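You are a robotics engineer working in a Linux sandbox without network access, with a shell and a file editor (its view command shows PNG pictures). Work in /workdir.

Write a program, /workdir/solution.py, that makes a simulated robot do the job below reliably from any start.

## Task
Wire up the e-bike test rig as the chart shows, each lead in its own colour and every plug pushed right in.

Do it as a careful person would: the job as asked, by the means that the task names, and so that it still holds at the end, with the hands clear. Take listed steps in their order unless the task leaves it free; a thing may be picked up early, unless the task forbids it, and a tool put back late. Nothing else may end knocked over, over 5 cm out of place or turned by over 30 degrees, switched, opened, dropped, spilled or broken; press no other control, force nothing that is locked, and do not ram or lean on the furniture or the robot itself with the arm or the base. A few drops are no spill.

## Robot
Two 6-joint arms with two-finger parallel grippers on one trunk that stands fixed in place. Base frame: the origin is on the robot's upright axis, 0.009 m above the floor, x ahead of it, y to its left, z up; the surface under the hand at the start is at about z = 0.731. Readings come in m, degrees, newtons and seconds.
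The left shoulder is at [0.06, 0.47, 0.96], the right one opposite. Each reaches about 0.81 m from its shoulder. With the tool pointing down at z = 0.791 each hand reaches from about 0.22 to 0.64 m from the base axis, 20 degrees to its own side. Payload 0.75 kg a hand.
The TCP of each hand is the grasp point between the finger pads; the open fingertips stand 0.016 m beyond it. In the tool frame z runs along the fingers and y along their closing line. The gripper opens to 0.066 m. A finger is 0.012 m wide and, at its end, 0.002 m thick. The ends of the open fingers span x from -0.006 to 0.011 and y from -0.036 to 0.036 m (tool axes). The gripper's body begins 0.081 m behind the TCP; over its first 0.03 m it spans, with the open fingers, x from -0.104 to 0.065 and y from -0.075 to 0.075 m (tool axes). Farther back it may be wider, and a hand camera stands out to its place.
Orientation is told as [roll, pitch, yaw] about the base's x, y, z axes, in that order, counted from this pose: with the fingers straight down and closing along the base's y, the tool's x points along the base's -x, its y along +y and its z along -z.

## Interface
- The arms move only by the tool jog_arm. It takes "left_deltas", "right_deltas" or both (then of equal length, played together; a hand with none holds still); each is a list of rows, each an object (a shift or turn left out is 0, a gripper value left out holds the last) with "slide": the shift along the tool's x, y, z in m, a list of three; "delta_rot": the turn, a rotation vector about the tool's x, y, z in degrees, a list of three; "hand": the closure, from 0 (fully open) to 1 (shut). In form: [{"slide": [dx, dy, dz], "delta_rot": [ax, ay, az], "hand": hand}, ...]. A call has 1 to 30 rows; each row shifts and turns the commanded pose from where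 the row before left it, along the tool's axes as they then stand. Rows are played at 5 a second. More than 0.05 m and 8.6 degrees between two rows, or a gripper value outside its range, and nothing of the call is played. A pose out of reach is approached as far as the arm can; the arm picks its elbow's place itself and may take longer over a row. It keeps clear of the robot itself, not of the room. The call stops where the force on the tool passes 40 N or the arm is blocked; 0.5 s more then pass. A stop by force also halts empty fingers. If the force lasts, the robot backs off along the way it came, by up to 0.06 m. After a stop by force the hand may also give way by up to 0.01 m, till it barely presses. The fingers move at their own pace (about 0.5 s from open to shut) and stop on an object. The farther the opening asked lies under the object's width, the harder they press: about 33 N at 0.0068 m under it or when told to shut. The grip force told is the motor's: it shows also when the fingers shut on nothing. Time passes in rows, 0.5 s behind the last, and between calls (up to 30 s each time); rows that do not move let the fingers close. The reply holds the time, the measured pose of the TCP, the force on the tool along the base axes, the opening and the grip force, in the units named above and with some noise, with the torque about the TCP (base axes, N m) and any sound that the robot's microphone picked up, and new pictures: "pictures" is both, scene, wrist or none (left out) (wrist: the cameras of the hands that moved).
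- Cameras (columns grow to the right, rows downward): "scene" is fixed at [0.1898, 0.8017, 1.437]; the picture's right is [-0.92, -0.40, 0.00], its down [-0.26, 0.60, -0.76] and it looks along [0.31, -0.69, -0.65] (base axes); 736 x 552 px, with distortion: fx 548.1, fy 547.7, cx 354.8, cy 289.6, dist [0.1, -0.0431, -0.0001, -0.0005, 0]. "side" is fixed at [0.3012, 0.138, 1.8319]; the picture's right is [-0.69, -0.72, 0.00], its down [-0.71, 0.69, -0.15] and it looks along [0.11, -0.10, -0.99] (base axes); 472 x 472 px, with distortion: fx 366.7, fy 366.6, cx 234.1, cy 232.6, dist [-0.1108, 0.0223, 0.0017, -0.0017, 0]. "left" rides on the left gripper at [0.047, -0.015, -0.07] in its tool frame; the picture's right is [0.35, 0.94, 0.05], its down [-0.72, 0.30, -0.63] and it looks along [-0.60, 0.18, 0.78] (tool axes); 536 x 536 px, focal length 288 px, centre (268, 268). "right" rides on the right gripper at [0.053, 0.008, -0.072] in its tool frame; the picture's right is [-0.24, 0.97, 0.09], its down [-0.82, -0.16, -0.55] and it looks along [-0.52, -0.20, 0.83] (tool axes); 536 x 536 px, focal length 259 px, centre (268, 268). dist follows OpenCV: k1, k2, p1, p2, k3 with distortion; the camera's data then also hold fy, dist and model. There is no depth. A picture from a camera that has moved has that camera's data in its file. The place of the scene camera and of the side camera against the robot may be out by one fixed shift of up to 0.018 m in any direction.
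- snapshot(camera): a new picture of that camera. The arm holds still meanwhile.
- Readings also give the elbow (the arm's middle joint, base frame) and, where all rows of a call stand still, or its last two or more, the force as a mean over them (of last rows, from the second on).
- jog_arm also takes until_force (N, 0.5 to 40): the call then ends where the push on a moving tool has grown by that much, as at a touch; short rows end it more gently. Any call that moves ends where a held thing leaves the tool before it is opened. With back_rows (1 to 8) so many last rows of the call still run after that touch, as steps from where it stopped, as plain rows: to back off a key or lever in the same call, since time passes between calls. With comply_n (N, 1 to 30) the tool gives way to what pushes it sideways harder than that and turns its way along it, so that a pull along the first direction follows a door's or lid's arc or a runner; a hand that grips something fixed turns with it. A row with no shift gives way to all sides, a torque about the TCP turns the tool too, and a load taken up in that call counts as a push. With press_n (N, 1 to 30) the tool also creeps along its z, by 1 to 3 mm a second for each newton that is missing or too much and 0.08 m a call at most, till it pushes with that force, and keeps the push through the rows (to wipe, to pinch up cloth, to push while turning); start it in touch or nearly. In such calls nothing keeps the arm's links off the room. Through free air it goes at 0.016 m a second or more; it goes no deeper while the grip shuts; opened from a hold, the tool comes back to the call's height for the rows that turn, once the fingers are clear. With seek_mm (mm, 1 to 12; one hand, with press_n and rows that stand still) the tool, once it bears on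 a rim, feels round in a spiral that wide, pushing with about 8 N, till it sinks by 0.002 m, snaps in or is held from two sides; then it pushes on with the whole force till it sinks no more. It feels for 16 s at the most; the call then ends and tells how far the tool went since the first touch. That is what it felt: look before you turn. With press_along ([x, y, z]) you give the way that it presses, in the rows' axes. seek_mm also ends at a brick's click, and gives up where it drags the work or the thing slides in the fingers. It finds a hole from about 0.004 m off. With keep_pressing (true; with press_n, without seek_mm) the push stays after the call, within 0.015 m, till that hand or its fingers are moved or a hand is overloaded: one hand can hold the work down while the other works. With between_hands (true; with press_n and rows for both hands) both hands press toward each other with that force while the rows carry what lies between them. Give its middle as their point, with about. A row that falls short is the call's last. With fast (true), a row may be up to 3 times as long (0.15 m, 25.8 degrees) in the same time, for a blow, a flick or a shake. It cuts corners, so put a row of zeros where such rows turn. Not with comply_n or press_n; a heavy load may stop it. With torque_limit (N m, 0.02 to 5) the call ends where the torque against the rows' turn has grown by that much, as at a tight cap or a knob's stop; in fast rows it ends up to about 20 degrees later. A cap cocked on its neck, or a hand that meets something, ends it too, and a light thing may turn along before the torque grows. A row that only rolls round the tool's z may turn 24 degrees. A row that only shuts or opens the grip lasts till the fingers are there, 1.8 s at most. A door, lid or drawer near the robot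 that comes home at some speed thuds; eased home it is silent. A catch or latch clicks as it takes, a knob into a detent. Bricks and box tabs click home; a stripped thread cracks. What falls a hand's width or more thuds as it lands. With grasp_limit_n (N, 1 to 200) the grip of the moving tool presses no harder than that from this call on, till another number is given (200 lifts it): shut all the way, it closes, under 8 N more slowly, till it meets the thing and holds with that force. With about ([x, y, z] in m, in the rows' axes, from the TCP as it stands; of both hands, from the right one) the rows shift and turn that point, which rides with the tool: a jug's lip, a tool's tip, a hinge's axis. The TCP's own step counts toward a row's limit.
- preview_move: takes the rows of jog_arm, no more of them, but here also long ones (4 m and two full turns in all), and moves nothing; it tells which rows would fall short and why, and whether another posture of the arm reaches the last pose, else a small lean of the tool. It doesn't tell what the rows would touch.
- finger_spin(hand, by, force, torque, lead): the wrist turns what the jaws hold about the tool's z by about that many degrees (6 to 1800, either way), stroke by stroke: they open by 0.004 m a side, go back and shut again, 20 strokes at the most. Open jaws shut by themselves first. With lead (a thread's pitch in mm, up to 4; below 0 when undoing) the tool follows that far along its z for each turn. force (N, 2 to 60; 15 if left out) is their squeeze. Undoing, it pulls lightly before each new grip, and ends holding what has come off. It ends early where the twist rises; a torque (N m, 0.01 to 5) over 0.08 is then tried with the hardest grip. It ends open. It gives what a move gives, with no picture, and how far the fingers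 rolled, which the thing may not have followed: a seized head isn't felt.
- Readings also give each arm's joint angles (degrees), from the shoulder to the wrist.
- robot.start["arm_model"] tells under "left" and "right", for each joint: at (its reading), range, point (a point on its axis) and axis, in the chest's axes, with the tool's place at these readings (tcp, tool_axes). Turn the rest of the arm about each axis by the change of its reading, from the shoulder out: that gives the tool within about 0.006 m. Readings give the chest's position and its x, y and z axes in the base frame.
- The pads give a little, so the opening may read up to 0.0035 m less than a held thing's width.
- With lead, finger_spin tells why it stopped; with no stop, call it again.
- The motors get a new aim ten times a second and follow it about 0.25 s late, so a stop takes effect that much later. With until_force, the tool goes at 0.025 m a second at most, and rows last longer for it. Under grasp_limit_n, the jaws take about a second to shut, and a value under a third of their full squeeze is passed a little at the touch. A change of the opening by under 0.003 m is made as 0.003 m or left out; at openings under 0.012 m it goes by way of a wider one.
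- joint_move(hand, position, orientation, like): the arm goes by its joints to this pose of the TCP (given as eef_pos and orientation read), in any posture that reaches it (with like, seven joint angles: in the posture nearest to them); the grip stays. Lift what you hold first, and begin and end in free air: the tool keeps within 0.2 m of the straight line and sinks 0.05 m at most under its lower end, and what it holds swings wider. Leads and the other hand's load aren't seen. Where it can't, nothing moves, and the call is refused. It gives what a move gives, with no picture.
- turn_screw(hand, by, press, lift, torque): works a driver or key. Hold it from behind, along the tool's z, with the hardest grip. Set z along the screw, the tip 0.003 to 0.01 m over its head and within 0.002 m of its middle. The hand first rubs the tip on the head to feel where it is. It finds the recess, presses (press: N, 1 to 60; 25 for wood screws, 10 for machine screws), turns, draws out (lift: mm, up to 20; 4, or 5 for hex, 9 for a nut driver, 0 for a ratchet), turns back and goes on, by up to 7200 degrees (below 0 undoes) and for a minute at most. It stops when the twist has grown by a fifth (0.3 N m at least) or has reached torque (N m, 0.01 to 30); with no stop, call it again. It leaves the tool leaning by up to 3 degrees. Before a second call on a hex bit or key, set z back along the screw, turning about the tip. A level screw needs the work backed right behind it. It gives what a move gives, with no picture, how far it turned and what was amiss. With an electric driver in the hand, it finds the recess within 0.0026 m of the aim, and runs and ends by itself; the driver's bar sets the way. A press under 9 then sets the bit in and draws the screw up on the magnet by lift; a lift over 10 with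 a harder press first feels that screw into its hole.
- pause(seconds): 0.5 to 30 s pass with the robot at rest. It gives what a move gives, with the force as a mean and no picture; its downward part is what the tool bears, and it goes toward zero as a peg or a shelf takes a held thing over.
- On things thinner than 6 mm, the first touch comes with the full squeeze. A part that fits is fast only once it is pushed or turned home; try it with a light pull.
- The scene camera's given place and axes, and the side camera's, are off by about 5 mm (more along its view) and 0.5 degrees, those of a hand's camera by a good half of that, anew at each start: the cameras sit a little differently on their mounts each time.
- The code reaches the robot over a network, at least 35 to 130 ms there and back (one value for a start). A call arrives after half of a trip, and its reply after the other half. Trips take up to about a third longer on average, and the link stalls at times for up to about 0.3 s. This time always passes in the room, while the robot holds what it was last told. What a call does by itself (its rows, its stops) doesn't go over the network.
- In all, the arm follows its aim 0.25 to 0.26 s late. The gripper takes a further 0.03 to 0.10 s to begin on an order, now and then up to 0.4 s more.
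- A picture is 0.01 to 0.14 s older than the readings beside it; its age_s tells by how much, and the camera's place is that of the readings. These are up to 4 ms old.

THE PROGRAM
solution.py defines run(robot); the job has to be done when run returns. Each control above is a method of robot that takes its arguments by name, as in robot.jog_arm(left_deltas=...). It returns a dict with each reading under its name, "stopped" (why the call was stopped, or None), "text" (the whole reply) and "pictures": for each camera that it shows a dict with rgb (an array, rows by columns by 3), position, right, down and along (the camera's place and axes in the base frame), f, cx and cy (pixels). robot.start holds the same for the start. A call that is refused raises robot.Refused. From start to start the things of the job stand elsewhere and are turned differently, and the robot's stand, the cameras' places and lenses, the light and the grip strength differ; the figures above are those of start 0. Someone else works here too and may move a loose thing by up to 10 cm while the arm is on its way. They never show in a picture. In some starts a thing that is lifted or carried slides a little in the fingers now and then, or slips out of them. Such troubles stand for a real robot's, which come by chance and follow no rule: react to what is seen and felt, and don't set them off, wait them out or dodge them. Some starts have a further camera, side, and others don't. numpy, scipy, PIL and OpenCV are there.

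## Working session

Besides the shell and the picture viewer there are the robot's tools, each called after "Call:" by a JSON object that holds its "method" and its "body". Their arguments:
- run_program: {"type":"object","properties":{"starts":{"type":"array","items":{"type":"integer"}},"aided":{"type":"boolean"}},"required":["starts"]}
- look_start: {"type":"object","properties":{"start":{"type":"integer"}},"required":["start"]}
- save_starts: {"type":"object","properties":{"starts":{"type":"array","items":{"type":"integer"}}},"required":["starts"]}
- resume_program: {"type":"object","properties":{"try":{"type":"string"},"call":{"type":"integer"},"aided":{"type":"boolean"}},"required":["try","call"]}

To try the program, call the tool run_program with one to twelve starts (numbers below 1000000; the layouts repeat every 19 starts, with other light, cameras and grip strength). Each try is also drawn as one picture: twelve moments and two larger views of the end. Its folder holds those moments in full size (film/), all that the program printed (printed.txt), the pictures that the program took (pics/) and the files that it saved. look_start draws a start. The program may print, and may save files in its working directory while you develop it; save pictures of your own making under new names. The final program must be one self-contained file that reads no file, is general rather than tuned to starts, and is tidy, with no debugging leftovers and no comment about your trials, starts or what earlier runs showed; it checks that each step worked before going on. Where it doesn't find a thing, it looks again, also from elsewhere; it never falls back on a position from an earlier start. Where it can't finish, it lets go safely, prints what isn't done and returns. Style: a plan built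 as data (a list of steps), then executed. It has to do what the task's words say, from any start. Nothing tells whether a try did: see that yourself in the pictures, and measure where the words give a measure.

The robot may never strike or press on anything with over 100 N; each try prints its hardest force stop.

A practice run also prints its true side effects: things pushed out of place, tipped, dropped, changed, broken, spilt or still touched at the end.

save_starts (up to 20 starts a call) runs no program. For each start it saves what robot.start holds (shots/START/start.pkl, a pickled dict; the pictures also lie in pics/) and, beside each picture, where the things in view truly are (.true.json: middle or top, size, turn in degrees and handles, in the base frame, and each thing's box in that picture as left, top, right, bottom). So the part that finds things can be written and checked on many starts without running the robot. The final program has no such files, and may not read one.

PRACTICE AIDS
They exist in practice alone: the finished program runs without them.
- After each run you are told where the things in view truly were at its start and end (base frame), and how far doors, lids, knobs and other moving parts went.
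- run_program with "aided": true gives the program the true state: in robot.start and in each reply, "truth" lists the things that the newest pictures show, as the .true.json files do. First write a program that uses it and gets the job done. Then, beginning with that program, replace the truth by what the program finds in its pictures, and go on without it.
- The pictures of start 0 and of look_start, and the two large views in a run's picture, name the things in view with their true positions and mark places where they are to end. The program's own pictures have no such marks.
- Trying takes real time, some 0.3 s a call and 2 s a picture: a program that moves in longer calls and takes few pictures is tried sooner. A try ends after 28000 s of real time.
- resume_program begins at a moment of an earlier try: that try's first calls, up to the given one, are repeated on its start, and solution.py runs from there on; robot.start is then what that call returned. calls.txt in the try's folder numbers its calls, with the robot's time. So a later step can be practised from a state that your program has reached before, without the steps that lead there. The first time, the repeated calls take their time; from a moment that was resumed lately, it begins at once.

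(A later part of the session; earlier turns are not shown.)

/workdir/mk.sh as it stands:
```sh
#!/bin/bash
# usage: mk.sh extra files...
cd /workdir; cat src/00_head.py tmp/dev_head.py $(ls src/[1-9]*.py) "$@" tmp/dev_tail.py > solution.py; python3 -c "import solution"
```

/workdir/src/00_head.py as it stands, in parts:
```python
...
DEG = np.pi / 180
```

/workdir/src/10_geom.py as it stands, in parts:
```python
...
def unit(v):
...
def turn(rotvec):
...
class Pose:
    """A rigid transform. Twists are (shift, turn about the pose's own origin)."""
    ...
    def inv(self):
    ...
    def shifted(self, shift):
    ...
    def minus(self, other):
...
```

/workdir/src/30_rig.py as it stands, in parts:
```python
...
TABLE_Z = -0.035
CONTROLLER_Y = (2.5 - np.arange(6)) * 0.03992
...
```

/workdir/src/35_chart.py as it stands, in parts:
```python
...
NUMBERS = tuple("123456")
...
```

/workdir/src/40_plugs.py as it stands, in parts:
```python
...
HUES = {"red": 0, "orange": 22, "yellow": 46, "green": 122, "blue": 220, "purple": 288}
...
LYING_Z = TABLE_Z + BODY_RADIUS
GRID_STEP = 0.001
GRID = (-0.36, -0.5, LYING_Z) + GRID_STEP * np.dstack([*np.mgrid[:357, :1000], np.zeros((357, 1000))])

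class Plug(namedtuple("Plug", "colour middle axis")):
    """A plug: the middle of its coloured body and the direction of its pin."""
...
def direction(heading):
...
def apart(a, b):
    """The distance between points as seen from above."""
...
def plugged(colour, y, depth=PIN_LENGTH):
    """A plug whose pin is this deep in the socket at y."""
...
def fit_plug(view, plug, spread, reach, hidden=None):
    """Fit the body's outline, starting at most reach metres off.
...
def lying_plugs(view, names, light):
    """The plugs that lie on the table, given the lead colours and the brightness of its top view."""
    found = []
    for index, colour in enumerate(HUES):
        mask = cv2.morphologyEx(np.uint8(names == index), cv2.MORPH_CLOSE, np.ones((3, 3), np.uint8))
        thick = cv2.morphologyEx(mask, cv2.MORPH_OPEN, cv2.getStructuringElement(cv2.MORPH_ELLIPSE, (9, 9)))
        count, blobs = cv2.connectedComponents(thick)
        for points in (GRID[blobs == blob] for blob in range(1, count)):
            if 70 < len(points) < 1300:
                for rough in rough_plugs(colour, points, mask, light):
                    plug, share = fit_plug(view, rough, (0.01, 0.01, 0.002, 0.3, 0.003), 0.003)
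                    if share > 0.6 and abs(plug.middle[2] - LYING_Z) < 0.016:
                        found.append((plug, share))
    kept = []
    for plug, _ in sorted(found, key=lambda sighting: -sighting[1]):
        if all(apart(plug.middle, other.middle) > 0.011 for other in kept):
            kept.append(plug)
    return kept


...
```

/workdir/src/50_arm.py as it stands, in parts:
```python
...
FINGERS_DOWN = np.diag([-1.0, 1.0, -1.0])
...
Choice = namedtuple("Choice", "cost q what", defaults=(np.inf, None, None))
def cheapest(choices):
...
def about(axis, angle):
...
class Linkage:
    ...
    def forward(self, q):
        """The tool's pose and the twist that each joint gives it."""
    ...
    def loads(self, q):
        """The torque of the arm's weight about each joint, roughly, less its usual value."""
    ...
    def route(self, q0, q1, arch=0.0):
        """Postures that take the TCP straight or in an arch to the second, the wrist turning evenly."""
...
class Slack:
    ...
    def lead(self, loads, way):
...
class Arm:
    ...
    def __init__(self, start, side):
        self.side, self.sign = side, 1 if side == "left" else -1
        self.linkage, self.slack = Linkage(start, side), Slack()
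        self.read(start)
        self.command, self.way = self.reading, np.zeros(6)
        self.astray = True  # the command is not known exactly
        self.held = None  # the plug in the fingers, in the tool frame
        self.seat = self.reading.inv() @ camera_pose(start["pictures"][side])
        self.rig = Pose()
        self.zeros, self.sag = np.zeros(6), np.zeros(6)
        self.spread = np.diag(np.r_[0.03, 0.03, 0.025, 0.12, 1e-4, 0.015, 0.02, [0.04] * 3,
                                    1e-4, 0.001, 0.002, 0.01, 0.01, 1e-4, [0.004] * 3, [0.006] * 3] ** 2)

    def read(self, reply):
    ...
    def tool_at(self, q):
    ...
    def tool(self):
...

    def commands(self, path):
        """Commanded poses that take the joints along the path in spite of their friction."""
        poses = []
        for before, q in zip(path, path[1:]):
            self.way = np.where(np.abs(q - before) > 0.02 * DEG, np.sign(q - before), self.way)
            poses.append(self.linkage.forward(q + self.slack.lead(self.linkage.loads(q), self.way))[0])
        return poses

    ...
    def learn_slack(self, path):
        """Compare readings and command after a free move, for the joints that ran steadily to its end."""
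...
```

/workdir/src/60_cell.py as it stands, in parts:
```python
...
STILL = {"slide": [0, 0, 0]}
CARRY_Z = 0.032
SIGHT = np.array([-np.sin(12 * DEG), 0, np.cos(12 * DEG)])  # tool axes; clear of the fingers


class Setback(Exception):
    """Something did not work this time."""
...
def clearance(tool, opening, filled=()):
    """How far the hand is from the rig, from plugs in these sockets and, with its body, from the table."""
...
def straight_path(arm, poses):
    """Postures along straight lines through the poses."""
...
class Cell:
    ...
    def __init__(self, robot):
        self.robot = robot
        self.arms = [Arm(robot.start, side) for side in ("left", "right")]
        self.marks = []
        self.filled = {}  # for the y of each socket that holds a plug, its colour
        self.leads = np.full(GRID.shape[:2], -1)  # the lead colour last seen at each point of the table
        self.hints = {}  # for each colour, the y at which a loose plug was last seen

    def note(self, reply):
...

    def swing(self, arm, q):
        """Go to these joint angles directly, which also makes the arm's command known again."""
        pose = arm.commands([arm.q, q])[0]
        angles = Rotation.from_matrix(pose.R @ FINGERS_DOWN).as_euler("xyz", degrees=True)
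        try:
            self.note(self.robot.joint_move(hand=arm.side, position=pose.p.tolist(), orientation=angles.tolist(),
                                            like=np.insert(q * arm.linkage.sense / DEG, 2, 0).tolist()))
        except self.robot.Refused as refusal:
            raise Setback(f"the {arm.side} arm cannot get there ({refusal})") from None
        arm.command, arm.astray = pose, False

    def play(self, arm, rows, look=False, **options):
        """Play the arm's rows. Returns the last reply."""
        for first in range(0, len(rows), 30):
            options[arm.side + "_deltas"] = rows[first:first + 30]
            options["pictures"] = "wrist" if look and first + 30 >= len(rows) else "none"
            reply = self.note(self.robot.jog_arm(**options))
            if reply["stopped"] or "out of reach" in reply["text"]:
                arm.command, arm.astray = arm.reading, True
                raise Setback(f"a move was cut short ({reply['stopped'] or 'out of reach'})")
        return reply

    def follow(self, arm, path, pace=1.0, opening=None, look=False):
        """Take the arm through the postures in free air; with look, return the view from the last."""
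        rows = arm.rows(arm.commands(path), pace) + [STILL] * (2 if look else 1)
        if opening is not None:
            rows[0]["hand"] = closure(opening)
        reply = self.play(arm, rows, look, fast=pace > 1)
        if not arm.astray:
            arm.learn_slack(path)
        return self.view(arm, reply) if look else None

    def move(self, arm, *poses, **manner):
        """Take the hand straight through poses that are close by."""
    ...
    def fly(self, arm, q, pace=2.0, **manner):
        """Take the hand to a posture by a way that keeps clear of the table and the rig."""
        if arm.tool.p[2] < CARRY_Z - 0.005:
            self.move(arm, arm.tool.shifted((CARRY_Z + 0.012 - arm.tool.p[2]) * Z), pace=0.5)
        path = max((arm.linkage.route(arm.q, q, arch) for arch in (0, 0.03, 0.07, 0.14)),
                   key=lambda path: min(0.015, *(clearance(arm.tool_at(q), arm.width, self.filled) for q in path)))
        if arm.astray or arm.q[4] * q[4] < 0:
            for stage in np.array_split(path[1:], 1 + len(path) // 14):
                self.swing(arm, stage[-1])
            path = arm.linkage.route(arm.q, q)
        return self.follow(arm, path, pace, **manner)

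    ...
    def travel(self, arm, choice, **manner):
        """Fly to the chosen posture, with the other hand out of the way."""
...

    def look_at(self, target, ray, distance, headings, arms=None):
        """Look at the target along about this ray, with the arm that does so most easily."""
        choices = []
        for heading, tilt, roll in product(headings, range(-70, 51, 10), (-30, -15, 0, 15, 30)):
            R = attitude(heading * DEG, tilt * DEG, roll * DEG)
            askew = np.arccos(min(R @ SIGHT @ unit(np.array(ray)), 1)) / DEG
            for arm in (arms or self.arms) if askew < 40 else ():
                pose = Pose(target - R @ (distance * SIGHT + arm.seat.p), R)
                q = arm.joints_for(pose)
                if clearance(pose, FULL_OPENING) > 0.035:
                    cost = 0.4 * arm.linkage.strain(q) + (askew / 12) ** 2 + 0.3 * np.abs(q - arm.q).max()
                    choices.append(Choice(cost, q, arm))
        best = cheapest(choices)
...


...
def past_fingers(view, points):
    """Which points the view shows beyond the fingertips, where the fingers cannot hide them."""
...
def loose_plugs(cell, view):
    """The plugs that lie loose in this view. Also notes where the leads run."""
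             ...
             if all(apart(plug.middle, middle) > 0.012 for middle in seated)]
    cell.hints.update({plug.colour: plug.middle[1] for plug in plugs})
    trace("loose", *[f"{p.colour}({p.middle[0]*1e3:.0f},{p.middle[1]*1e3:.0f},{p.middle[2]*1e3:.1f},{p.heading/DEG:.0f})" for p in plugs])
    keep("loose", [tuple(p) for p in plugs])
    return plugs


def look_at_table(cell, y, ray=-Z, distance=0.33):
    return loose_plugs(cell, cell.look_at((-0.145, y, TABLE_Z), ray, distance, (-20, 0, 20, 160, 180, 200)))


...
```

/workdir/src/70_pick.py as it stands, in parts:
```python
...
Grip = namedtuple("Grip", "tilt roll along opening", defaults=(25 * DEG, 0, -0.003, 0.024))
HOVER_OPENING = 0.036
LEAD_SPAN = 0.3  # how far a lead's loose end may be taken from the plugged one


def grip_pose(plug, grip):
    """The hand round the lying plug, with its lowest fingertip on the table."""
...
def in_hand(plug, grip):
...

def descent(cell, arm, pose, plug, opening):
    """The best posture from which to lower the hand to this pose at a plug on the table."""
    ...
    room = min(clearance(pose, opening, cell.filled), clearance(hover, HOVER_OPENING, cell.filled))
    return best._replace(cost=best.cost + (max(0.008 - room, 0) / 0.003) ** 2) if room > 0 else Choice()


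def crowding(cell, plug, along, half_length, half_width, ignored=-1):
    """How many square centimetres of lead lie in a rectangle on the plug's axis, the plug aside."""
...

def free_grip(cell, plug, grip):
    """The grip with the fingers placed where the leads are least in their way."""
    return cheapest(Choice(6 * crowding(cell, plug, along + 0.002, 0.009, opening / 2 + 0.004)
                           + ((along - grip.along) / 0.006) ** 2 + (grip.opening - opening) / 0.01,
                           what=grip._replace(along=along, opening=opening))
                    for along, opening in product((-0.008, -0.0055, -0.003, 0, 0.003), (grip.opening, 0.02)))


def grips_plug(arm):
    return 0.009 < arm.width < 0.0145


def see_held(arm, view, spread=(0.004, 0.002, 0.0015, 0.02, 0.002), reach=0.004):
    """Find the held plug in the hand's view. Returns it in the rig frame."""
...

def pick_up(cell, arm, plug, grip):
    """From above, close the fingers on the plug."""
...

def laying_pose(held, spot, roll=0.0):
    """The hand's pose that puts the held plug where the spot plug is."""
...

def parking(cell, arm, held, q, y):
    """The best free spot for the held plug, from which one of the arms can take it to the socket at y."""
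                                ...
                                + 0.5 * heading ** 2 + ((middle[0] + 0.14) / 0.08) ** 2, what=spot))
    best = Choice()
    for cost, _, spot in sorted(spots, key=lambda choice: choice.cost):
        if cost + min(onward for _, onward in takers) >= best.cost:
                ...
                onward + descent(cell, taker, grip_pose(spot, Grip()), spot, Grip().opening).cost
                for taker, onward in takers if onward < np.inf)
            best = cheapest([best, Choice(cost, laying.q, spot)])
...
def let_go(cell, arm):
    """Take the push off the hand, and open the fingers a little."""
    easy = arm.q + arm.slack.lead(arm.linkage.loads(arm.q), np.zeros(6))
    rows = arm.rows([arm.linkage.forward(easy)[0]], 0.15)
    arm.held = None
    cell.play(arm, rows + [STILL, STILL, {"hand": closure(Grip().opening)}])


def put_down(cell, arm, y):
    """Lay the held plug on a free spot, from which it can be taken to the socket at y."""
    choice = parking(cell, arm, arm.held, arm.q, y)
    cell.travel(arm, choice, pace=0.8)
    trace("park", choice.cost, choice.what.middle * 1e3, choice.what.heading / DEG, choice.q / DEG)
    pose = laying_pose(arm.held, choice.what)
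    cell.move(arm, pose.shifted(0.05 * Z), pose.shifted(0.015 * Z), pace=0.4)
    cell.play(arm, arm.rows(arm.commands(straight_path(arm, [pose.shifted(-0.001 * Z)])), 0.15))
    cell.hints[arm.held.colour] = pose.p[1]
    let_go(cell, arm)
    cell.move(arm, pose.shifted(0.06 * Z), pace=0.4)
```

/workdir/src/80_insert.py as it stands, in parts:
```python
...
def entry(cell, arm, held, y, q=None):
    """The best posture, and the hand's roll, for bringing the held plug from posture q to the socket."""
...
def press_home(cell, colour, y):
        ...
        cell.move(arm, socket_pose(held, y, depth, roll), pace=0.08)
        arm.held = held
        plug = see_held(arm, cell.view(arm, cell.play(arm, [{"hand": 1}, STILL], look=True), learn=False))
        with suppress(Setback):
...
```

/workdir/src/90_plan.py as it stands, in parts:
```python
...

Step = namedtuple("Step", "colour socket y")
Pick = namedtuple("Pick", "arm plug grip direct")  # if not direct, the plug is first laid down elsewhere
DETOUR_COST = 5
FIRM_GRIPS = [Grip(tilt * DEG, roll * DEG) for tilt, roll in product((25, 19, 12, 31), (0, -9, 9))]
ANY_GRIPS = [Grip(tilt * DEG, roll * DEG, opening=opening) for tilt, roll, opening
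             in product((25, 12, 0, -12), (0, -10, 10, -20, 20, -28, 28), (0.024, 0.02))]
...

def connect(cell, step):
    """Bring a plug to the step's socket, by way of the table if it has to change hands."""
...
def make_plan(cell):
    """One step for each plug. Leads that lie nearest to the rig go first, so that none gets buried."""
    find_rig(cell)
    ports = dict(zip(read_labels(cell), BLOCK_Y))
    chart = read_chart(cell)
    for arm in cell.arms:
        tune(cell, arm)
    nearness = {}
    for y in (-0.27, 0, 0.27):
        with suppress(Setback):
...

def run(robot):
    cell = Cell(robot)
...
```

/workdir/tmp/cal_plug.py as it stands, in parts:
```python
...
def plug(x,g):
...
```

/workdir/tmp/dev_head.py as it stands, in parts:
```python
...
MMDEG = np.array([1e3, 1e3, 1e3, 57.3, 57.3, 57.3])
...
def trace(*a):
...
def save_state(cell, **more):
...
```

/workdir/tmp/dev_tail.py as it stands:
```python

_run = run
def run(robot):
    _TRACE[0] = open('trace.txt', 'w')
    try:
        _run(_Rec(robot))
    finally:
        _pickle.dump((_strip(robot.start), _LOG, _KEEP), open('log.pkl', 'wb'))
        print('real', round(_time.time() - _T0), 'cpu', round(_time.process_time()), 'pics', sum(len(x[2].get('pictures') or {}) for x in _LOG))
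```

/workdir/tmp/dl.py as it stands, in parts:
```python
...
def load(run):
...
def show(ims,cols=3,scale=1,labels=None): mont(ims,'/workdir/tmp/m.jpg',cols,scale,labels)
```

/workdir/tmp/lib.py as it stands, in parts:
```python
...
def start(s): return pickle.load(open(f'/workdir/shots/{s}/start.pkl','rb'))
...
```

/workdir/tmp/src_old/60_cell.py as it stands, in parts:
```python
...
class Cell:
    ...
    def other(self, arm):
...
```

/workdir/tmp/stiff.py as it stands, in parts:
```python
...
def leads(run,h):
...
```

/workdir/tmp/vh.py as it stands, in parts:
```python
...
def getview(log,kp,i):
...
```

```bash
cd /workdir
cd tmp && cat > tp.py <<'E'
from vh import *
def heldframes(run):
    st,log,kp=load(run);out=[]
    tr=open(glob.glob('/workdir/runs/'+run)[0]+'/trace.txt').read().split('\n')
    for l in tr:
        if l.split(' ')[1:2]==['held']:
            i=int(l.split()[0][1:]);h=[h for h in('left','right') if (h,i) in kp][0];v=getview(log,kp,i)
            ks=[k for k in kp if k[0]=='state'];d=pickle.loads(kp[min(ks,key=lambda k:abs(k[1]-i))])[0][h]
            seat=Pose(*d['seat']);v.tool=v.pose@seat.inv();out.append((i,h,v,seat,Plug(*kp['plug',i])))
    return out
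if __name__=='__main__':
  for run in sys.argv[1:]:
    for i,h,v,seat,p in heldframes(run):
        cs=v.tool.R[:,1]*np.sign(seat.p[1]);res=[]
        for d in (-15,0,15):
            e=p._replace(axis=turn(v.tool.R[:,1]*d*DEG)@p.axis)
            hid=lambda P:((P-e.middle)@cs>.001)&~past_fingers(v,P)
            f,s=fit_plug(v,e,(.004,.002,.004,.02,.2),.003,hid)
            f,s=fit_plug(v,f,(.004,.002,.004,.02,.2),.001,hid)
            res.append(f'{np.arcsin(f.axis[2])/DEG:6.1f} tipz {1e3*(f.tip-p.tip)[2]:5.1f} {s:.2f} |')
        print(run,i,h[0],f'{np.arcsin(p.axis[2])/DEG:5.1f}',*res)
E
python3 tp.py '011*' 013_start0 013_start13
```

```text
011* 1 l   0.8   -2.2 tipz  -1.1 0.87 |   -2.6 tipz  -1.1 0.89 |   -2.1 tipz  -1.0 0.87 |
011* 2 l   0.6   -4.1 tipz  -1.7 0.87 |   -3.5 tipz  -1.5 0.84 |   -3.5 tipz  -1.4 0.87 |
011* 3 l   0.2   -3.7 tipz  -1.5 0.91 |   -3.1 tipz  -1.5 0.89 |   -3.3 tipz  -1.4 0.87 |
011* 4 l   0.3   -3.3 tipz  -1.3 0.87 |   -4.4 tipz  -1.6 0.87 |   -4.5 tipz  -1.7 0.87 |
011* 5 l  -0.2   -3.4 tipz  -1.0 0.91 |   -4.0 tipz  -1.2 0.89 |   -3.9 tipz  -1.2 0.91 |
011* 6 l  -0.5   -4.6 tipz  -1.6 0.91 |   -3.2 tipz  -1.1 0.93 |   -3.4 tipz  -1.2 0.93 |
011* 7 l  -0.7   -5.2 tipz  -1.4 0.84 |   -1.4 tipz  -0.3 0.89 |   -1.3 tipz  -0.2 0.91 |
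011* 8 l  -1.2   -2.6 tipz  -0.7 0.77 |   13.6 tipz   6.2 0.91 |   17.4 tipz   7.7 0.89 |
011* 9 l  -1.2   -2.3 tipz  -0.6 0.73 |   10.1 tipz   4.4 0.84 |   17.1 tipz   6.7 0.89 |
011* 10 l  -1.5   -1.1 tipz   5.0 0.73 |   -0.2 tipz  -0.7 0.77 |   18.3 tipz  12.9 0.89 |
011* 11 l  -1.9   -0.8 tipz   0.2 0.74 |    5.0 tipz   3.1 0.73 |   22.7 tipz  11.3 0.86 |
011* 12 l  -2.4    4.9 tipz   1.6 0.72 |   15.7 tipz   6.3 0.77 |   32.3 tipz  17.1 0.86 |
011* 13 l  -2.9   34.5 tipz  18.8 0.76 |   38.0 tipz  21.8 0.78 |   39.7 tipz  23.1 0.80 |
011* 14 l  -1.8   40.4 tipz  22.0 0.83 |   42.0 tipz  23.7 0.80 |   43.7 tipz  25.2 0.82 |
011* 15 l  -1.0   39.2 tipz  20.4 0.83 |   40.4 tipz  21.4 0.85 |   41.3 tipz  22.2 0.85 |
013_start0 27 l   0.5  -15.4 tipz  -4.7 0.77 |    1.4 tipz   1.6 0.96 |    0.8 tipz   1.4 0.98 |
013_start0 28 l  -0.4   -9.6 tipz  -2.9 0.73 |    0.9 tipz   0.6 0.91 |    6.5 tipz   2.7 0.89 |
013_start0 30 l   0.1   -8.8 tipz  -3.2 0.79 |   -0.3 tipz  -0.2 0.89 |    2.6 tipz   0.8 0.91 |
013_start0 61 l  -0.3    1.0 tipz   0.4 0.98 |    3.1 tipz   1.4 0.98 |    8.5 tipz   3.3 0.94 |
013_start0 73 r   0.3  -33.5 tipz  -8.6 0.76 |    5.6 tipz   2.2 0.96 |    3.8 tipz   1.4 0.98 |
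013_start0 98 l  -0.0   -1.2 tipz  -0.5 0.98 |    9.0 tipz   2.7 0.92 |   11.4 tipz   3.6 0.90 |
013_start0 99 l   0.1   -1.2 tipz  -0.7 0.89 |   -1.6 tipz  -0.8 0.94 |   -1.1 tipz  -0.6 0.87 |
013_start0 101 l   0.5    2.2 tipz   1.1 0.96 |    5.5 tipz   1.6 0.96 |    4.9 tipz   1.1 0.87 |
013_start13 28 l   0.3    6.9 tipz   5.4 0.49 |    1.3 tipz  -0.2 0.55 |    6.9 tipz   5.8 0.48 |
013_start13 41 r  -0.5   -8.7 tipz  -1.9 0.84 |   -3.1 tipz  -0.7 0.87 |   -0.2 tipz  -0.4 0.89 |
013_start13 54 r   0.1   -6.8 tipz  -0.7 0.96 |   -6.5 tipz  -0.8 0.96 |   -5.8 tipz  -0.8 0.96 |
013_start13 55 r   0.1   -7.1 tipz  -1.6 0.87 |   -0.9 tipz  -0.4 0.91 |    1.5 tipz   0.4 0.91 |
013_start13 57 r  -0.3   -7.0 tipz  -1.9 0.84 |   -2.7 tipz  -0.6 0.85 |   -0.6 tipz  -0.1 0.83 |
013_start13 92 r   0.0  -15.3 tipz  -4.9 0.87 |    0.8 tipz   0.4 0.92 |    1.0 tipz   0.4 0.90 |
013_start13 105 r   0.2   -9.4 tipz  -2.7 0.98 |   -5.3 tipz  -1.4 1.00 |   -3.7 tipz  -1.1 1.00 |
013_start13 118 r   0.4   -4.8 tipz  -0.7 0.85 |   -4.9 tipz  -0.8 0.89 |   -4.2 tipz  -0.8 0.89 |
013_start13 131 r   0.1  -28.7 tipz  -8.4 0.81 |   -4.6 tipz  -1.3 0.89 |   -4.0 tipz  -1.0 0.94 |
```

```bash
cd /workdir && python3 - <<'E'
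def sub(f,*pairs):
    s=open(f).read()
    for a,b in zip(pairs[::2],pairs[1::2]):
        assert s.count(a)==1,(f,a,s.count(a));s=s.replace(a,b)
    open(f,'w').write(s)
def cut(f,a,b,new):
    s=open(f).read();i=s.index(a);j=s.index(b,i) if b else len(s);open(f,'w').write(s[:i]+new+s[j:])
open('tmp/ed.py','w').write('''import os;os.chdir('/workdir')
def sub(f,*pairs):
    s=open(f).read()
    for a,b in zip(pairs[::2],pairs[1::2]):
        assert s.count(a)==1,(f,a,s.count(a));s=s.replace(a,b)
    open(f,'w').write(s)
def cut(f,a,b,new):
    s=open(f).read();i=s.index(a);j=s.index(b,i) if b else len(s);open(f,'w').write(s[:i]+new+s[j:])
''')
f='src/60_cell.py'
cut(f,"    def swing(self","    def play(",'''    def resync(self, arm):
        """Make the arm's command known again, by ordering it outright to where it stands."""
        pose = arm.at_ease()
        angles = Rotation.from_matrix(pose.R @ FINGERS_DOWN).as_euler("xyz", degrees=True)
        with suppress(self.robot.Refused):
            self.note(self.robot.joint_move(hand=arm.side, position=pose.p.tolist(), orientation=angles.tolist(),
                                            like=np.insert(arm.q * arm.linkage.sense / DEG, 2, 0).tolist()))
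            arm.command, arm.astray = pose, False

''')
cut(f,"        path = max((arm.linkage.route","        return self.follow(arm, path, pace, **manner)",'''        if arm.astray and not arm.held:
            self.resync(arm)
        path = max((arm.linkage.route(arm.q, q, arch) for arch in (0, 0.03, 0.07, 0.14)),
                   key=lambda path: min(0.015, *(clearance(arm.tool_at(q), arm.width, self.filled) for q in path)))
''')
sub(f,'''        if not arm.astray:
            arm.learn_slack(path)
''','''        if np.abs(arm.q - path[-1]).max() > 45 * DEG:
            raise Setback(f"the {arm.side} wrist did not follow")
        arm.learn_slack(path)
''',
"SIGHT = np.array([-np.sin(12 * DEG), 0, np.cos(12 * DEG)])  # tool axes; clear of the fingers\n","",
'''    def look_at(self, target, ray, distance, headings, arms=None):
        """Look at the target along about this ray, with the arm that does so most easily."""
        choices = []
''','''    def look_at(self, target, ray, distance, headings, arms=None, inward=12 * DEG):
        """Look at the target along about this ray, with the arm that does so most easily.

        The line of sight leans inward from the fingers' direction, towards their tips.
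        """
        sight, choices = about(Y, -inward) @ Z, []
''',"R @ SIGHT @","R @ sight @","distance * SIGHT","distance * sight",
"        self.hints = {}  # for each colour, the y at which a loose plug was last seen\n","        self.hints = {}  # for each colour, the y at which to look first for its plugs\n",
"    cell.hints.update({plug.colour: plug.middle[1] for plug in plugs})\n","")
cut(f,"def look_at_table",None,'''def look_at_table(cell, y, ray=-Z, distance=0.34):
    return loose_plugs(cell, cell.look_at((-0.135, y, TABLE_Z), ray, distance, (-20, 0, 20, 160, 180, 200),
                                          inward=22 * DEG))


def merged(plugs, others):
    """The plugs, and those of the others that are not the same ones seen again."""
    return plugs + [other for other in others if all(apart(other.middle, plug.middle) > 0.015 for plug in plugs)]


def find_plugs(cell, colour):
    """Look for the lead's loose plugs, first where they are likely to be, then from elsewhere."""
    hint = np.clip(cell.hints.get(colour, 0), -0.32, 0.32)
    places = sorted((hint, -0.3, -0.1, 0.1, 0.3), key=lambda y: abs(y - hint) + (0 < abs(y - hint) < 0.08))
    count, plugs = 2 - list(cell.filled.values()).count(colour), []
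    for ray, distance in ((0.1 * X - Z, 0.34), (0.45 * X - Z, 0.25)):
        for y in places:
            with suppress(Setback):
                plugs = merged(plugs, [plug for plug in look_at_table(cell, y, ray, distance)
                                       if plug.colour == colour])
            if len(plugs) >= count:
                break
        if plugs:
            return plugs[:count]
    raise Setback(f"no loose {colour} plug was found")
''')
sub('src/50_arm.py','''    def commands(self, path):''','''    def at_ease(self):
        """The command under which the arm stays where it is and presses on nothing."""
        return self.linkage.forward(self.q + self.slack.lead(self.linkage.loads(self.q), np.zeros(6)))[0]

    def commands(self, path):''')
sub('src/40_plugs.py',"GRID = (-0.36, -0.5, LYING_Z) + GRID_STEP * np.dstack([*np.mgrid[:357, :1000], np.zeros((357, 1000))])","GRID = (-0.34, -0.5, LYING_Z) + GRID_STEP * np.dstack([*np.mgrid[:340, :1000], np.zeros((340, 1000))])",
"share > 0.6 and abs","share > 0.65 and abs")
f='src/70_pick.py'
sub(f,"LEAD_SPAN = 0.3  # how far a lead's loose end may be taken from the plugged one\n","LEG = 0.19  # a lead is a springy U; this is the length of each of its two fairly stiff legs\nCORD_ALONG = -0.036  # where to take a plug by its cord\n",
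'''    easy = arm.q + arm.slack.lead(arm.linkage.loads(arm.q), np.zeros(6))
    rows = arm.rows([arm.linkage.forward(easy)[0]], 0.15)
    arm.held = None
    cell.play(arm, rows + [''','''    arm.held = None
    cell.play(arm, arm.rows([arm.at_ease()], 0.15) + [''')
cut(f,"def parking(","    best = Choice()\n",'''def resting_spots(cell, plug):
    """Ways for this plug to lie elsewhere, each pointing as its lead would hold it there."""
    middles = GRID[110:280:10, 160:850:10].reshape(-1, 3)
    bends = plug.middle - LEG * plug.axis - np.outer(0.3 * apart(middles, plug.middle), X)
    bends[:, 2] = LYING_Z
    slack = np.ones(len(middles), bool)
    for y in (y for y, colour in cell.filled.items() if colour == plug.colour):
        anchor = np.array([-0.045, y, LYING_Z])
        slack = apart(middles, anchor) < 1.55 * LEG
        for _ in range(20):
            bends = anchor + 0.85 * LEG * unit(middles + LEG * unit(bends - middles) - anchor)
    return [Plug(plug.colour, middle, axis) for middle, axis in zip(middles[slack], unit(middles - bends)[slack])]


def parking(cell, arm, held, q, start, y):
    """The best free spot for a plug taken up at start, from which an arm can take it to the socket at y."""
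    takers = [(each, entry(cell, each, in_hand(start, Grip()), y).cost) for each in cell.arms]
    others = (cell.leads >= 0) & (cell.leads != list(HUES).index(held.colour))
    open_table = cv2.distanceTransform(np.uint8(~others), cv2.DIST_L2, 3) * GRID_STEP
    spots = []
    for spot in resting_spots(cell, start):
        cells = np.int32((spot.middle + np.outer((-0.03, -0.008, 0.008, 0.02), spot.axis) - GRID[0, 0]) / GRID_STEP)
        tight = np.maximum(1 - open_table[cells[:, 0], cells[:, 1]] / (0.01, 0.025, 0.025, 0.012), 0)
        spots.append(Choice(2 * tight.sum() + 4 * apart(spot.middle, start.middle) + 3 * abs(spot.middle[1] - y)
                            + 0.3 * spot.heading ** 2 + ((spot.middle[0] + 0.13) / 0.06) ** 2, what=spot))
''')
sub(f,"for taker, onward in takers if onward < np.inf)","for taker, onward in takers)")
cut(f,"def pick_up(","def laying_pose",'''def lower(cell, arm, pose, **manner):
    """From above, set the fingertips down on the table in this pose."""
    cell.move(arm, pose.shifted(0.05 * Z), pose.shifted(0.02 * Z), pace=0.4, **manner)
    rows = arm.rows(arm.commands(straight_path(arm, [pose.shifted(-0.0035 * Z)])), 0.15)
    cell.play(arm, rows + [STILL])
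    trace("lower", arm.tool.minus(pose) * MMDEG, arm.force)


def pick_up(cell, arm, plug, grip):
    """Close the fingers on the plug or its cord, and lift it."""
    pose = grip_pose(plug, grip)
    lower(cell, arm, pose, opening=grip.opening)
    arm.held, arm.taken = in_hand(plug, grip), plug
    cell.play(arm, [{"hand": 1}, STILL])
    trace("grasp", grip.along, grip.opening, arm.width * 1e3)
    by_cord = grip.along <= CORD_ALONG
    if not (by_cord or grips_plug(arm)):
        raise Setback("the fingers did not get the plug")
    view = cell.move(arm, pose.shifted((CARRY_Z - LYING_Z) * Z - 0.015 * plug.axis), pace=0.3, look=not by_cord)
    if not by_cord:
        see_held(arm, view)


''')
cut(f,"def put_down(",None,'''def put_down(cell, arm, y):
    """Lay the held plug on a free spot, from which it can be taken to the socket at y."""
    choice = parking(cell, arm, arm.held, arm.q, arm.taken, y)
    cell.travel(arm, choice, pace=0.7)
    trace("park", choice.cost, choice.what.middle * 1e3, choice.what.heading / DEG, choice.q / DEG)
    pose = laying_pose(arm.held, choice.what)
    lower(cell, arm, pose.shifted(0.002 * Z))
    cell.hints[arm.held.colour] = pose.p[1]
    let_go(cell, arm)
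    cell.move(arm, pose.shifted(0.06 * Z), pace=0.3)
''')
sub('src/50_arm.py',"        self.held = None  # the plug in the fingers, in the tool frame\n","        self.held = self.taken = None  # the plug in the fingers: in the tool frame, and as it lay\n")
sub('src/80_insert.py',"        arm.held = held\n","        arm.held, arm.taken = held, plugged(colour, y)\n","pace=0.8","pace=0.7")
f='src/90_plan.py'
cut(f,"ANY_GRIPS =","def connect(",'''ANY_GRIPS = [Grip(tilt * DEG, roll * DEG, along, opening) for tilt, roll, (along, opening)
             in product((25, 12), (0, -10, 10, -20, 20, -28, 28),
                        ((-0.003, 0.024), (-0.003, 0.02), (CORD_ALONG, 0.016), (1.6 * CORD_ALONG, 0.02)))]


def lead_heading(plugs):
    return np.mean([plug.heading for plug in plugs])


def end_for(step, plugs):
    """The lead's left-hand plug goes to the left one of its sockets, so that the lead does not kink."""
    left = direction(lead_heading(plugs) + np.pi / 2)
    return max(plugs, key=lambda plug: plug.middle @ left * (step.y - step.other_y))


def choose_pick(cell, plug, y):
    """With which hand and how to take the plug for the socket at y."""
    def picks(arm, grips, direct):
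        for grip in grips:
            strain, q, _ = descent(cell, arm, grip_pose(plug, grip), plug, grip.opening)
            lean = ((grip.tilt - Grip().tilt) / (12 * DEG)) ** 2 + (grip.roll / (10 * DEG)) ** 2
            if strain < np.inf:
                yield Choice(strain + lean + 150 * (Grip().along - grip.along), q, Pick(arm, grip, direct))

    def with_rest(choice):
        arm, grip, direct = choice.what
        if direct:
            return choice._replace(cost=choice.cost + entry(cell, arm, in_hand(plug, grip), y, choice.q).cost)
        rest = parking(cell, arm, in_hand(plug, grip), choice.q, plug, y)
        return choice._replace(cost=choice.cost + rest.cost + DETOUR_COST)

    best = cheapest(with_rest(choice) for arm in cell.arms for choice in picks(arm, FIRM_GRIPS, True))
    for arm in cell.arms:
        detour = cheapest(picks(arm, ANY_GRIPS, False))
        if detour.cost + DETOUR_COST < best.cost:
            best = cheapest([best, with_rest(detour)])
    if best.cost == np.inf:
        raise Setback("no hand can take the plug where it lies")
    trace("pick", best.cost, best.what.arm.side, plug.middle * 1e3, plug.heading / DEG, np.array(best.what.grip[:2]) / DEG, best.what.direct, best.q / DEG)
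    return best


def fetch(cell, step):
    """Pick up the plug for this step, after a close look at it. Returns how it was taken."""
    plugs = []
    for _ in range(4):
        plugs = plugs or find_plugs(cell, step.colour)
        expected = end_for(step, plugs)
        cell.hints[step.colour] = np.clip(end_for(step._replace(y=step.other_y, other_y=step.y), plugs).middle[1],
                                          step.y - 1.5 * LEG, step.y + 1.5 * LEG)
        choice = choose_pick(cell, expected, step.y)
        arm, grip, _ = choice.what
        view = cell.travel(arm, choice, opening=HOVER_OPENING, look=True)
        plugs = [plug for plug in loose_plugs(cell, view)
                 if plug.colour == step.colour and apart(plug.middle, expected.middle) < 0.016]
        if plugs and plugs[0].axis @ expected.axis > 0.97:
            pick_up(cell, arm, plugs[0], free_grip(cell, plugs[0], grip))
            return choice.what
    raise Setback("the plug was not where it had been seen")


''')
sub(f,'"colour socket y")','"colour socket y other_y")  # other_y: where the lead\'s other end goes','"arm plug grip direct"','"arm grip direct"')
cut(f,"    nearness = {}\n","def run(",'''    plugs, leads = [], []
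    for y in (-0.29, 0, 0.29):
        with suppress(Setback):
            plugs = merged(plugs, look_at_table(cell, y))
    for number, colour, port in chart:
        ends = [plug for plug in plugs if plug.colour == colour] or find_plugs(cell, colour)
        x, cell.hints[colour], _ = np.median([plug.middle for plug in ends], axis=0)
        controller_y = CONTROLLER_Y[NUMBERS.index(number)]
        steps = [Step(colour, f"controller {number}", controller_y, ports[port]),
                 Step(colour, port, ports[port], controller_y)]
        leads.append((-x, sorted(steps, key=lambda step: step.y * lead_heading(ends))))
    return [step for _, steps in sorted(leads) for step in steps]


''')
sub(f,'''    """One step for each plug. Leads that lie nearest to the rig go first, so that none gets buried."""
''','''    """One step for each plug.

    Leads that lie nearest to the rig go first, so that none gets buried. Of each lead the plug
    on the rig's side goes first, so that the other one trails behind in the open.
    """
''')
cut('src/70_pick.py',"def free_grip(","def grips_plug",'''def free_grip(cell, plug, grip):
    """The grip with the fingers placed where the leads are least in their way."""
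    def cost(other):
        room = clearance(grip_pose(plug, other), other.opening, cell.filled)
        return (6 * crowding(cell, plug, other.along + 0.002, 0.009, other.opening / 2 + 0.004) + tightness(room)
                + ((other.along - grip.along) / 0.006) ** 2 + (grip.opening - other.opening) / 0.01)

    return min((grip._replace(along=grip.along + shift, opening=min(grip.opening, opening))
                for shift, opening in product((-0.005, -0.0025, 0, 0.003, 0.006), (1, 0.02))), key=cost)


''')
sub('src/70_pick.py',"best.cost + (max(0.008 - room, 0) / 0.003) ** 2)","best.cost + tightness(room))","def descent(",'''def tightness(room):
    return (max(0.008 - room, 0) / 0.003) ** 2


def descent(''')
E
cat > tmp/full.py <<'E'

_co=carry_out
def carry_out(cell,step,*a):
    save_state(cell);return _co(cell,step,*a)
E
cat > tmp/tr.sh <<'E'
#!/bin/bash
# tr.sh RUN from to [pattern]
awk -v a=${2:-0} -v b=${3:-99999} '{n=substr($1,2)+0; if(n>=a&&n<=b)print}' /workdir/runs/$1/trace.txt | grep -E "${4:-STEP|SETBACK|pick|park|seen}" | sed -E 's/([0-9])\.([0-9])[0-9]+/\1.\2/g; s/Step\(colour=//; s/, y=.*//; s/socket=//' | cut -c1-${5:-170}
E
chmod +x tmp/tr.sh; ./mk.sh tmp/full.py
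```

```text
(no output)
```

Call:
{"method": "run_program", "body": {"starts": [0,13,3,4]}}

```text
start 0: the program ran to its end; ended at 1437 s after 1085 calls; force stops 0; side effects: none; picture: runs/015_start0/film.png
truly, at the start (base frame, m): yellow lead middle [0.431, -0.004, 0.747]; yellow plug middle [0.436, 0.122, 0.737], turned -4.0 degrees; yellow plug middle [0.484, 0.103, 0.737], turned -26.0 degrees; red lead middle [0.376, -0.114, 0.736]; red plug middle [0.305, -0.22, 0.737], turned 156.0 degrees; red plug middle [0.35, -0.232, 0.737], turned 158.0 degrees; purple lead middle [0.417, -0.165, 0.736]; purple plug middle [0.385, -0.285, 0.737], turned 173.0 degrees; purple plug middle [0.435, -0.29, 0.737], turned -1.0 degrees; green lead middle [0.279, 0.319, 0.731]; green plug middle [0.318, 0.438, 0.737], turned -30.0 degrees; green plug middle [0.359, 0.414, 0.737], turned -30.0 degrees; orange lead middle [0.291, 0.103, 0.734]; orange plug middle [0.306, 0.227, 0.737], turned -18.0 degrees; orange plug middle [0.352, 0.212, 0.737], turned -14.0 degrees; blue lead middle [0.443, 0.342, 0.734]
truly, at the end (base frame, m): yellow lead middle [0.502, 0.155, 0.755]; yellow plug middle [0.551, 0.202, 0.764], turned -84.0 degrees; yellow plug middle [0.526, 0.227, 0.751], turned -54.0 degrees; red lead middle [0.493, 0.287, 0.764]; red plug middle [0.549, 0.162, 0.766], turned -93.0 degrees; red plug middle [0.563, 0.455, 0.765], turned 91.0 degrees; purple lead middle [0.496, 0.007, 0.753]; purple plug middle [0.548, 0.122, 0.765], turned 88.0 degrees; purple plug middle [0.534, -0.167, 0.765], turned -101.0 degrees; green lead middle [0.458, 0.228, 0.749]; green plug middle [0.559, 0.372, 0.765], turned 86.0 degrees; green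 plug middle [0.546, 0.082, 0.765], turned -93.0 degrees; orange lead middle [0.478, -0.101, 0.747]; orange plug middle [0.53, -0.253, 0.765], turned 88.0 degrees; orange plug middle [0.544, 0.042, 0.765], turned -96.0 degrees; blue lead middle [0.504, 0.023, 0.751]
yellow lead to controller 1: the fingers did not get the plug
yellow lead to controller 1: the plug did not go into the socket
yellow lead to HEADLAMP: no hand can take the plug where it lies
yellow lead to HEADLAMP: no hand can take the plug where it lies
yellow lead to HEADLAMP: no hand can take the plug where it lies
yellow lead to HEADLAMP: no hand can take the plug where it lies
purple lead to controller 3: the plug does not lie right in the fingers
purple lead to controller 3: the plug was not where it had been seen
purple lead to controller 3: the plug was not where it had been seen
purple lead to controller 3: the plug was not where it had been seen
purple lead to TAIL LAMP: the plug does not lie right in the fingers
red lead to BRAKE: the plug did not go into the socket
red lead to controller 2: the plug does not lie right in the fingers
yellow lead to HEADLAMP: no hand can take the plug where it lies
yellow lead to HEADLAMP: no hand can take the plug where it lies
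yellow lead to HEADLAMP: no hand can take the plug where it lies
yellow lead to HEADLAMP: no hand can take the plug where it lies
purple lead to controller 3: the plug does not lie right in the fingers
yellow lead to HEADLAMP: no hand can take the plug where it lies
yellow lead to HEADLAMP: no hand can take the plug where it lies
yellow lead to HEADLAMP: no hand can take the plug where it lies
yellow lead to HEADLAMP: no hand can take the plug where it lies
Not done: yellow lead to HEADLAMP.
11 of 12 plugs are right in.
real 2392 cpu 88 pics 225

start 13: the program ran to its end; ended at 1580 s after 960 calls; force stops 0; side effects: none; picture: runs/015_start13/film.png
truly, at the start (base frame, m): yellow lead middle [0.532, -0.351, 0.752]; yellow plug middle [0.471, -0.242, 0.756], turned 19.0 degrees; yellow plug middle [0.517, -0.227, 0.756], turned 28.0 degrees; red lead middle [0.422, -0.444, 0.752]; red plug middle [0.397, -0.566, 0.756], turned 0.0 degrees; red plug middle [0.444, -0.567, 0.756], turned 180.0 degrees; purple lead middle [0.4, -0.515, 0.757]; purple plug middle [0.423, -0.635, 0.756], turned -6.0 degrees; purple plug middle [0.491, -0.595, 0.756], turned -143.0 degrees; green lead middle [0.445, -0.026, 0.752]; green plug middle [0.4, 0.091, 0.756], turned 12.0 degrees; green plug middle [0.447, 0.099, 0.756], turned 10.0 degrees; orange lead middle [0.5, -0.281, 0.754]; orange plug middle [0.462, -0.163, 0.756], turned 4.0 degrees; orange plug middle [0.51, -0.16, 0.756], turned -176.0 degrees; blue lead middle [0.576, -0.053, 0.752]
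truly, at the end (base frame, m): yellow lead middle [0.592, -0.196, 0.785]; yellow plug middle [0.63, -0.081, 0.784], turned 90.0 degrees; yellow plug middle [0.627, -0.166, 0.784], turned -82.0 degrees; red lead middle [0.485, -0.237, 0.76]; red plug middle [0.626, -0.205, 0.784], turned -102.0 degrees; red plug middle [0.449, -0.38, 0.756], turned -3.0 degrees; purple lead middle [0.592, -0.421, 0.804]; purple plug middle [0.615, -0.536, 0.784], turned 86.0 degrees; purple plug middle [0.625, -0.246, 0.784], turned 105.0 degrees; green lead middle [0.602, -0.156, 0.789]; green plug middle [0.491, -0.006, 0.756], turned -137.0 degrees; green plug middle [0.624, -0.285, 0.783], turned 43.0 degrees; orange lead middle [0.586, -0.427, 0.785]; orange plug middle [0.623, -0.325, 0.783], turned -98.0 degrees; orange plug middle [0.614, -0.619, 0.784], turned 82.0 degrees; blue lead middle [0.578, -0.333, 0.79]
where it lies
blue lead to HORN: no hand can take the plug where it lies
yellow lead to HEADLAMP: the plug was not where it had been seen
yellow lead to HEADLAMP: the plug was not where it had been seen
yellow lead to HEADLAMP: no loose yellow plug was found
yellow lead to HEADLAMP: the plug was not where it had been seen
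orange lead to controller 5: the plug does not lie right in the fingers
purple lead to controller 3: the plug is not right in
red lead to BRAKE: no hand can take the plug where it lies
red lead to BRAKE: no hand can take the plug where it lies
red lead to BRAKE: no hand can take the plug where it lies
red lead to BRAKE: no hand can take the plug where it lies
green lead to DISPLAY: no hand can take the plug where it lies
green lead to DISPLAY: no hand can take the plug where it lies
green lead to DISPLAY: no hand can take the plug where it lies
green lead to DISPLAY: no hand can take the plug where it lies
blue lead to HORN: the plug did not go into the socket
blue lead to HORN: the plug did not stay in the socket
blue lead to HORN: the plug is not right in
yellow lead to HEADLAMP: a move was cut short (stopped in row 30 (right hand): the arm was blocked; the commanded pose is now the measured one)
yellow lead to HEADLAMP: the plug does not lie right in the fingers
yellow lead to HEADLAMP: the plug does not lie right in the fingers
red lead to BRAKE: no hand can take the plug where it lies
red lead to BRAKE: no hand can take the plug where it lies
red lead to BRAKE: no hand can take the plug where it lies
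red lead to BRAKE: no hand can take the plug where it lies
green lead to DISPLAY: no hand can take the plug where it lies
green lead to DISPLAY: no hand can take the plug where it lies
green lead to DISPLAY: no hand can take the plug where it lies
green lead to DISPLAY: no hand can take the plug where it lies
red lead to BRAKE: no hand can take the plug where it lies
red lead to BRAKE: no hand can take the plug where it lies
red lead to BRAKE: no hand can take the plug where it lies
red lead to BRAKE: no hand can take the plug where it lies
green lead to DISPLAY: no hand can take the plug where it lies
green lead to DISPLAY: no hand can take the plug where it lies
green lead to DISPLAY: no hand can take the plug where it lies
green lead to DISPLAY: no hand can take the plug where it lies
Not done: orange lead to THROTTLE.
Not done: red lead to BRAKE.
Not done: green lead to DISPLAY.
9 of 12 plugs are right in.
real 2373 cpu 139 pics 304

start 3: the program ran to its end; ended at 1347 s after 890 calls; force stops 1, the hardest at 40 N; side effects: none; picture: runs/015_start3/film.png
truly, at the start (base frame, m): yellow lead middle [0.509, -0.092, 0.739]; yellow plug middle [0.446, 0.017, 0.743], turned 24.0 degrees; yellow plug middle [0.492, 0.03, 0.743], turned -161.0 degrees; red lead middle [0.376, -0.261, 0.74]; red plug middle [0.374, -0.387, 0.743], turned 13.0 degrees; red plug middle [0.418, -0.377, 0.743], turned -99.0 degrees; purple lead middle [0.524, -0.224, 0.741]; purple plug middle [0.519, -0.36, 0.743], turned -178.0 degrees; purple plug middle [0.577, -0.327, 0.743], turned -172.0 degrees; green lead middle [0.375, 0.045, 0.739]; green plug middle [0.362, 0.17, 0.743], turned -2.0 degrees; green plug middle [0.409, 0.166, 0.743], turned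 -4.0 degrees; orange lead middle [0.4, -0.206, 0.74]; orange plug middle [0.347, -0.093, 0.743], turned -91.0 degrees; orange plug middle [0.393, -0.081, 0.743], turned -166.0 degrees; blue lead middle [0.493, 0.153, 0.739]
truly, at the end (base frame, m): yellow lead middle [0.474, 0.026, 0.752]; yellow plug middle [0.54, 0.089, 0.77], turned -85.0 degrees; yellow plug middle [0.548, 0.003, 0.77], turned 97.0 degrees; red lead middle [0.444, 0.098, 0.757]; red plug middle [0.55, -0.035, 0.771], turned 91.0 degrees; red plug middle [0.525, 0.257, 0.771], turned -82.0 degrees; purple lead middle [0.493, -0.23, 0.759]; purple plug middle [0.554, -0.077, 0.77], turned -88.0 degrees; purple plug middle [0.581, -0.364, 0.77], turned 117.0 degrees; green lead middle [0.468, 0.019, 0.765]; green plug middle [0.558, -0.115, 0.77], turned 83.0 degrees; green plug middle [0.532, 0.173, 0.771], turned -93.0 degrees; orange lead middle [0.487, -0.301, 0.752]; orange plug middle [0.562, -0.156, 0.77], turned 95.0 degrees; orange plug middle [0.588, -0.449, 0.77], turned 84.0 degrees; blue lead middle [0.453, -0.22, 0.751]
purple lead to TAIL LAMP: the plug is not right in
blue lead to HORN: the plug does not lie right in the fingers
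blue lead to HORN: the plug is not right in
yellow lead to controller 1: the plug does not lie right in the fingers
yellow lead to controller 1: the plug is not right in
green lead to DISPLAY: no loose green plug was found
green lead to DISPLAY: no loose green plug was found
green lead to DISPLAY: no loose green plug was found
green lead to DISPLAY: no loose green plug was found
red lead to controller 2: the plug does not lie right in the fingers
red lead to controller 2: no hand can take the plug where it lies
red lead to controller 2: no hand can take the plug where it lies
red lead to controller 2: no hand can take the plug where it lies
green lead to DISPLAY: a move was cut short (stopped in row 4 (right hand): the held thing left the tool; the commanded pose is now the measured one)
12 of 12 plugs are right in.
real 1927 cpu 88 pics 211

start 4: the program ran to its end; ended at 1395 s after 1234 calls; force stops 1, the hardest at 41 N; side effects: none; picture: runs/015_start4/film.png
truly, at the start (base frame, m): yellow lead middle [0.407, 0.157, 0.742]; yellow plug middle [0.442, 0.277, 0.746], turned 153.0 degrees; yellow plug middle [0.484, 0.255, 0.746], turned 151.0 degrees; red lead middle [0.283, -0.033, 0.743]; red plug middle [0.311, -0.154, 0.746], turned -156.0 degrees; red plug middle [0.354, -0.137, 0.746], turned -156.0 degrees; purple lead middle [0.483, -0.116, 0.742]; purple plug middle [0.422, -0.225, 0.746], turned -19.0 degrees; purple plug middle [0.467, -0.241, 0.746], turned 161.0 degrees; green lead middle [0.268, 0.378, 0.742]; green plug middle [0.28, 0.503, 0.746], turned -16.0 degrees; green plug middle [0.326, 0.489, 0.746], turned -16.0 degrees; orange lead middle [0.263, 0.101, 0.743]; orange plug middle [0.291, 0.223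, 0.746], turned 157.0 degrees; orange plug middle [0.335, 0.203, 0.746], turned 157.0 degrees; blue lead middle [0.374, 0.299, 0.742]
truly, at the end (base frame, m): yellow lead middle [0.4, 0.285, 0.751]; yellow plug middle [0.517, 0.344, 0.773], turned 51.0 degrees; yellow plug middle [0.517, 0.259, 0.773], turned 18.0 degrees; red lead middle [0.424, 0.366, 0.756]; red plug middle [0.518, 0.219, 0.773], turned -86.0 degrees; red plug middle [0.518, 0.514, 0.773], turned -91.0 degrees; purple lead middle [0.485, 0.032, 0.761]; purple plug middle [0.517, -0.11, 0.773], turned -94.0 degrees; purple plug middle [0.517, 0.179, 0.773], turned -104.0 degrees; green lead middle [0.422, 0.285, 0.758]; green plug middle [0.518, 0.43, 0.773], turned 77.0 degrees; green plug middle [0.517, 0.14, 0.773], turned -12.0 degrees; orange lead middle [0.424, -0.048, 0.755]; orange plug middle [0.517, 0.099, 0.773], turned -101.0 degrees; orange plug middle [0.517, -0.195, 0.773], turned -91.0 degrees; blue lead middle [0.49, 0.043, 0.755]
yellow lead to HEADLAMP: the plug did not go into the socket
purple lead to controller 3: the plug does not lie right in the fingers
purple lead to TAIL LAMP: the plug does not lie right in the fingers
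green lead to controller 4: a move was cut short (stopped in row 5 (left hand): the force on the tool passed its limit at 41 N (the readings are from after the stop); the commanded pose is now the measured one)
green lead to DISPLAY: the plug did not go into the socket
green lead to DISPLAY: the plug is not right in
green lead to DISPLAY: a move was cut short (out of reach)
green lead to DISPLAY: a move was cut short (out of reach)
green lead to DISPLAY: a move was cut short (out of reach)
green lead to DISPLAY: a move was cut short (out of reach)
12 of 12 plugs are right in.
real 1800 cpu 45 pics 159
```

```bash
cd /workdir; cp -r src tmp/src_015
cd tmp; cat > tm.py <<'E'
from dl import *
for run in sys.argv[1:]:
  for d in sorted(glob.glob('/workdir/runs/'+run)):
    st,log,kp=load(d);A=[];t0=0;r0=0
    for n,k,r,rt in log:
        rows=len(k.get('left_deltas',k.get('right_deltas',[])));A.append((1,r['time']-t0,len(r.get('pictures') or {}),rt-r0,rows));t0=r['time'];r0=rt
    A=np.array(A);c=np.linalg.lstsq(A[:,:3],A[:,3],rcond=None)[0]
    print(d[-12:],'real = call,sim,pic',c,c*A[:,:3].sum(0),'rows',A[:,4].sum()*.2,'short calls',(A[:,4]<=2).sum(),A[A[:,4]<=2,1].sum())
E
python3 tm.py '015*'; cat > ve.py <<'E'
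from dl import *
ims=[];lab=[]
for run in sys.argv[1:]:
  for d in sorted(glob.glob('/workdir/runs/'+run)):
    im=cv2.imread(sorted(glob.glob(d+'/film/*'))[-1]);h,w=im.shape[:2];ims.append(cv2.resize(im[int(h*.2):,int(w*.1):int(w*.8)],(620,530),interpolation=cv2.INTER_CUBIC));lab.append(d.split('/')[-1])
show(ims,2 if len(ims)<5 else 3,1,lab)
E
python3 ve.py '015*'
```

```text
s/015_start0 real = call,sim,pic [ 0.146  1.67  -0.735] [ 157.897 2399.769 -165.326] rows 717.2 short calls 671 537.6999999999996
/015_start13 real = call,sim,pic [-0.125  1.831 -1.322] [-119.761 2894.32  -401.772] rows 878.0 short calls 474 382.49999999999966
s/015_start3 real = call,sim,pic [-0.389  1.763 -0.477] [-345.787 2373.414 -100.598] rows 695.2 short calls 499 435.00000000000017
s/015_start4 real = call,sim,pic [-0.019  1.292  0.13 ] [ -23.197 1802.307   20.661] rows 616.6 short calls 944 763.8999999999999
```

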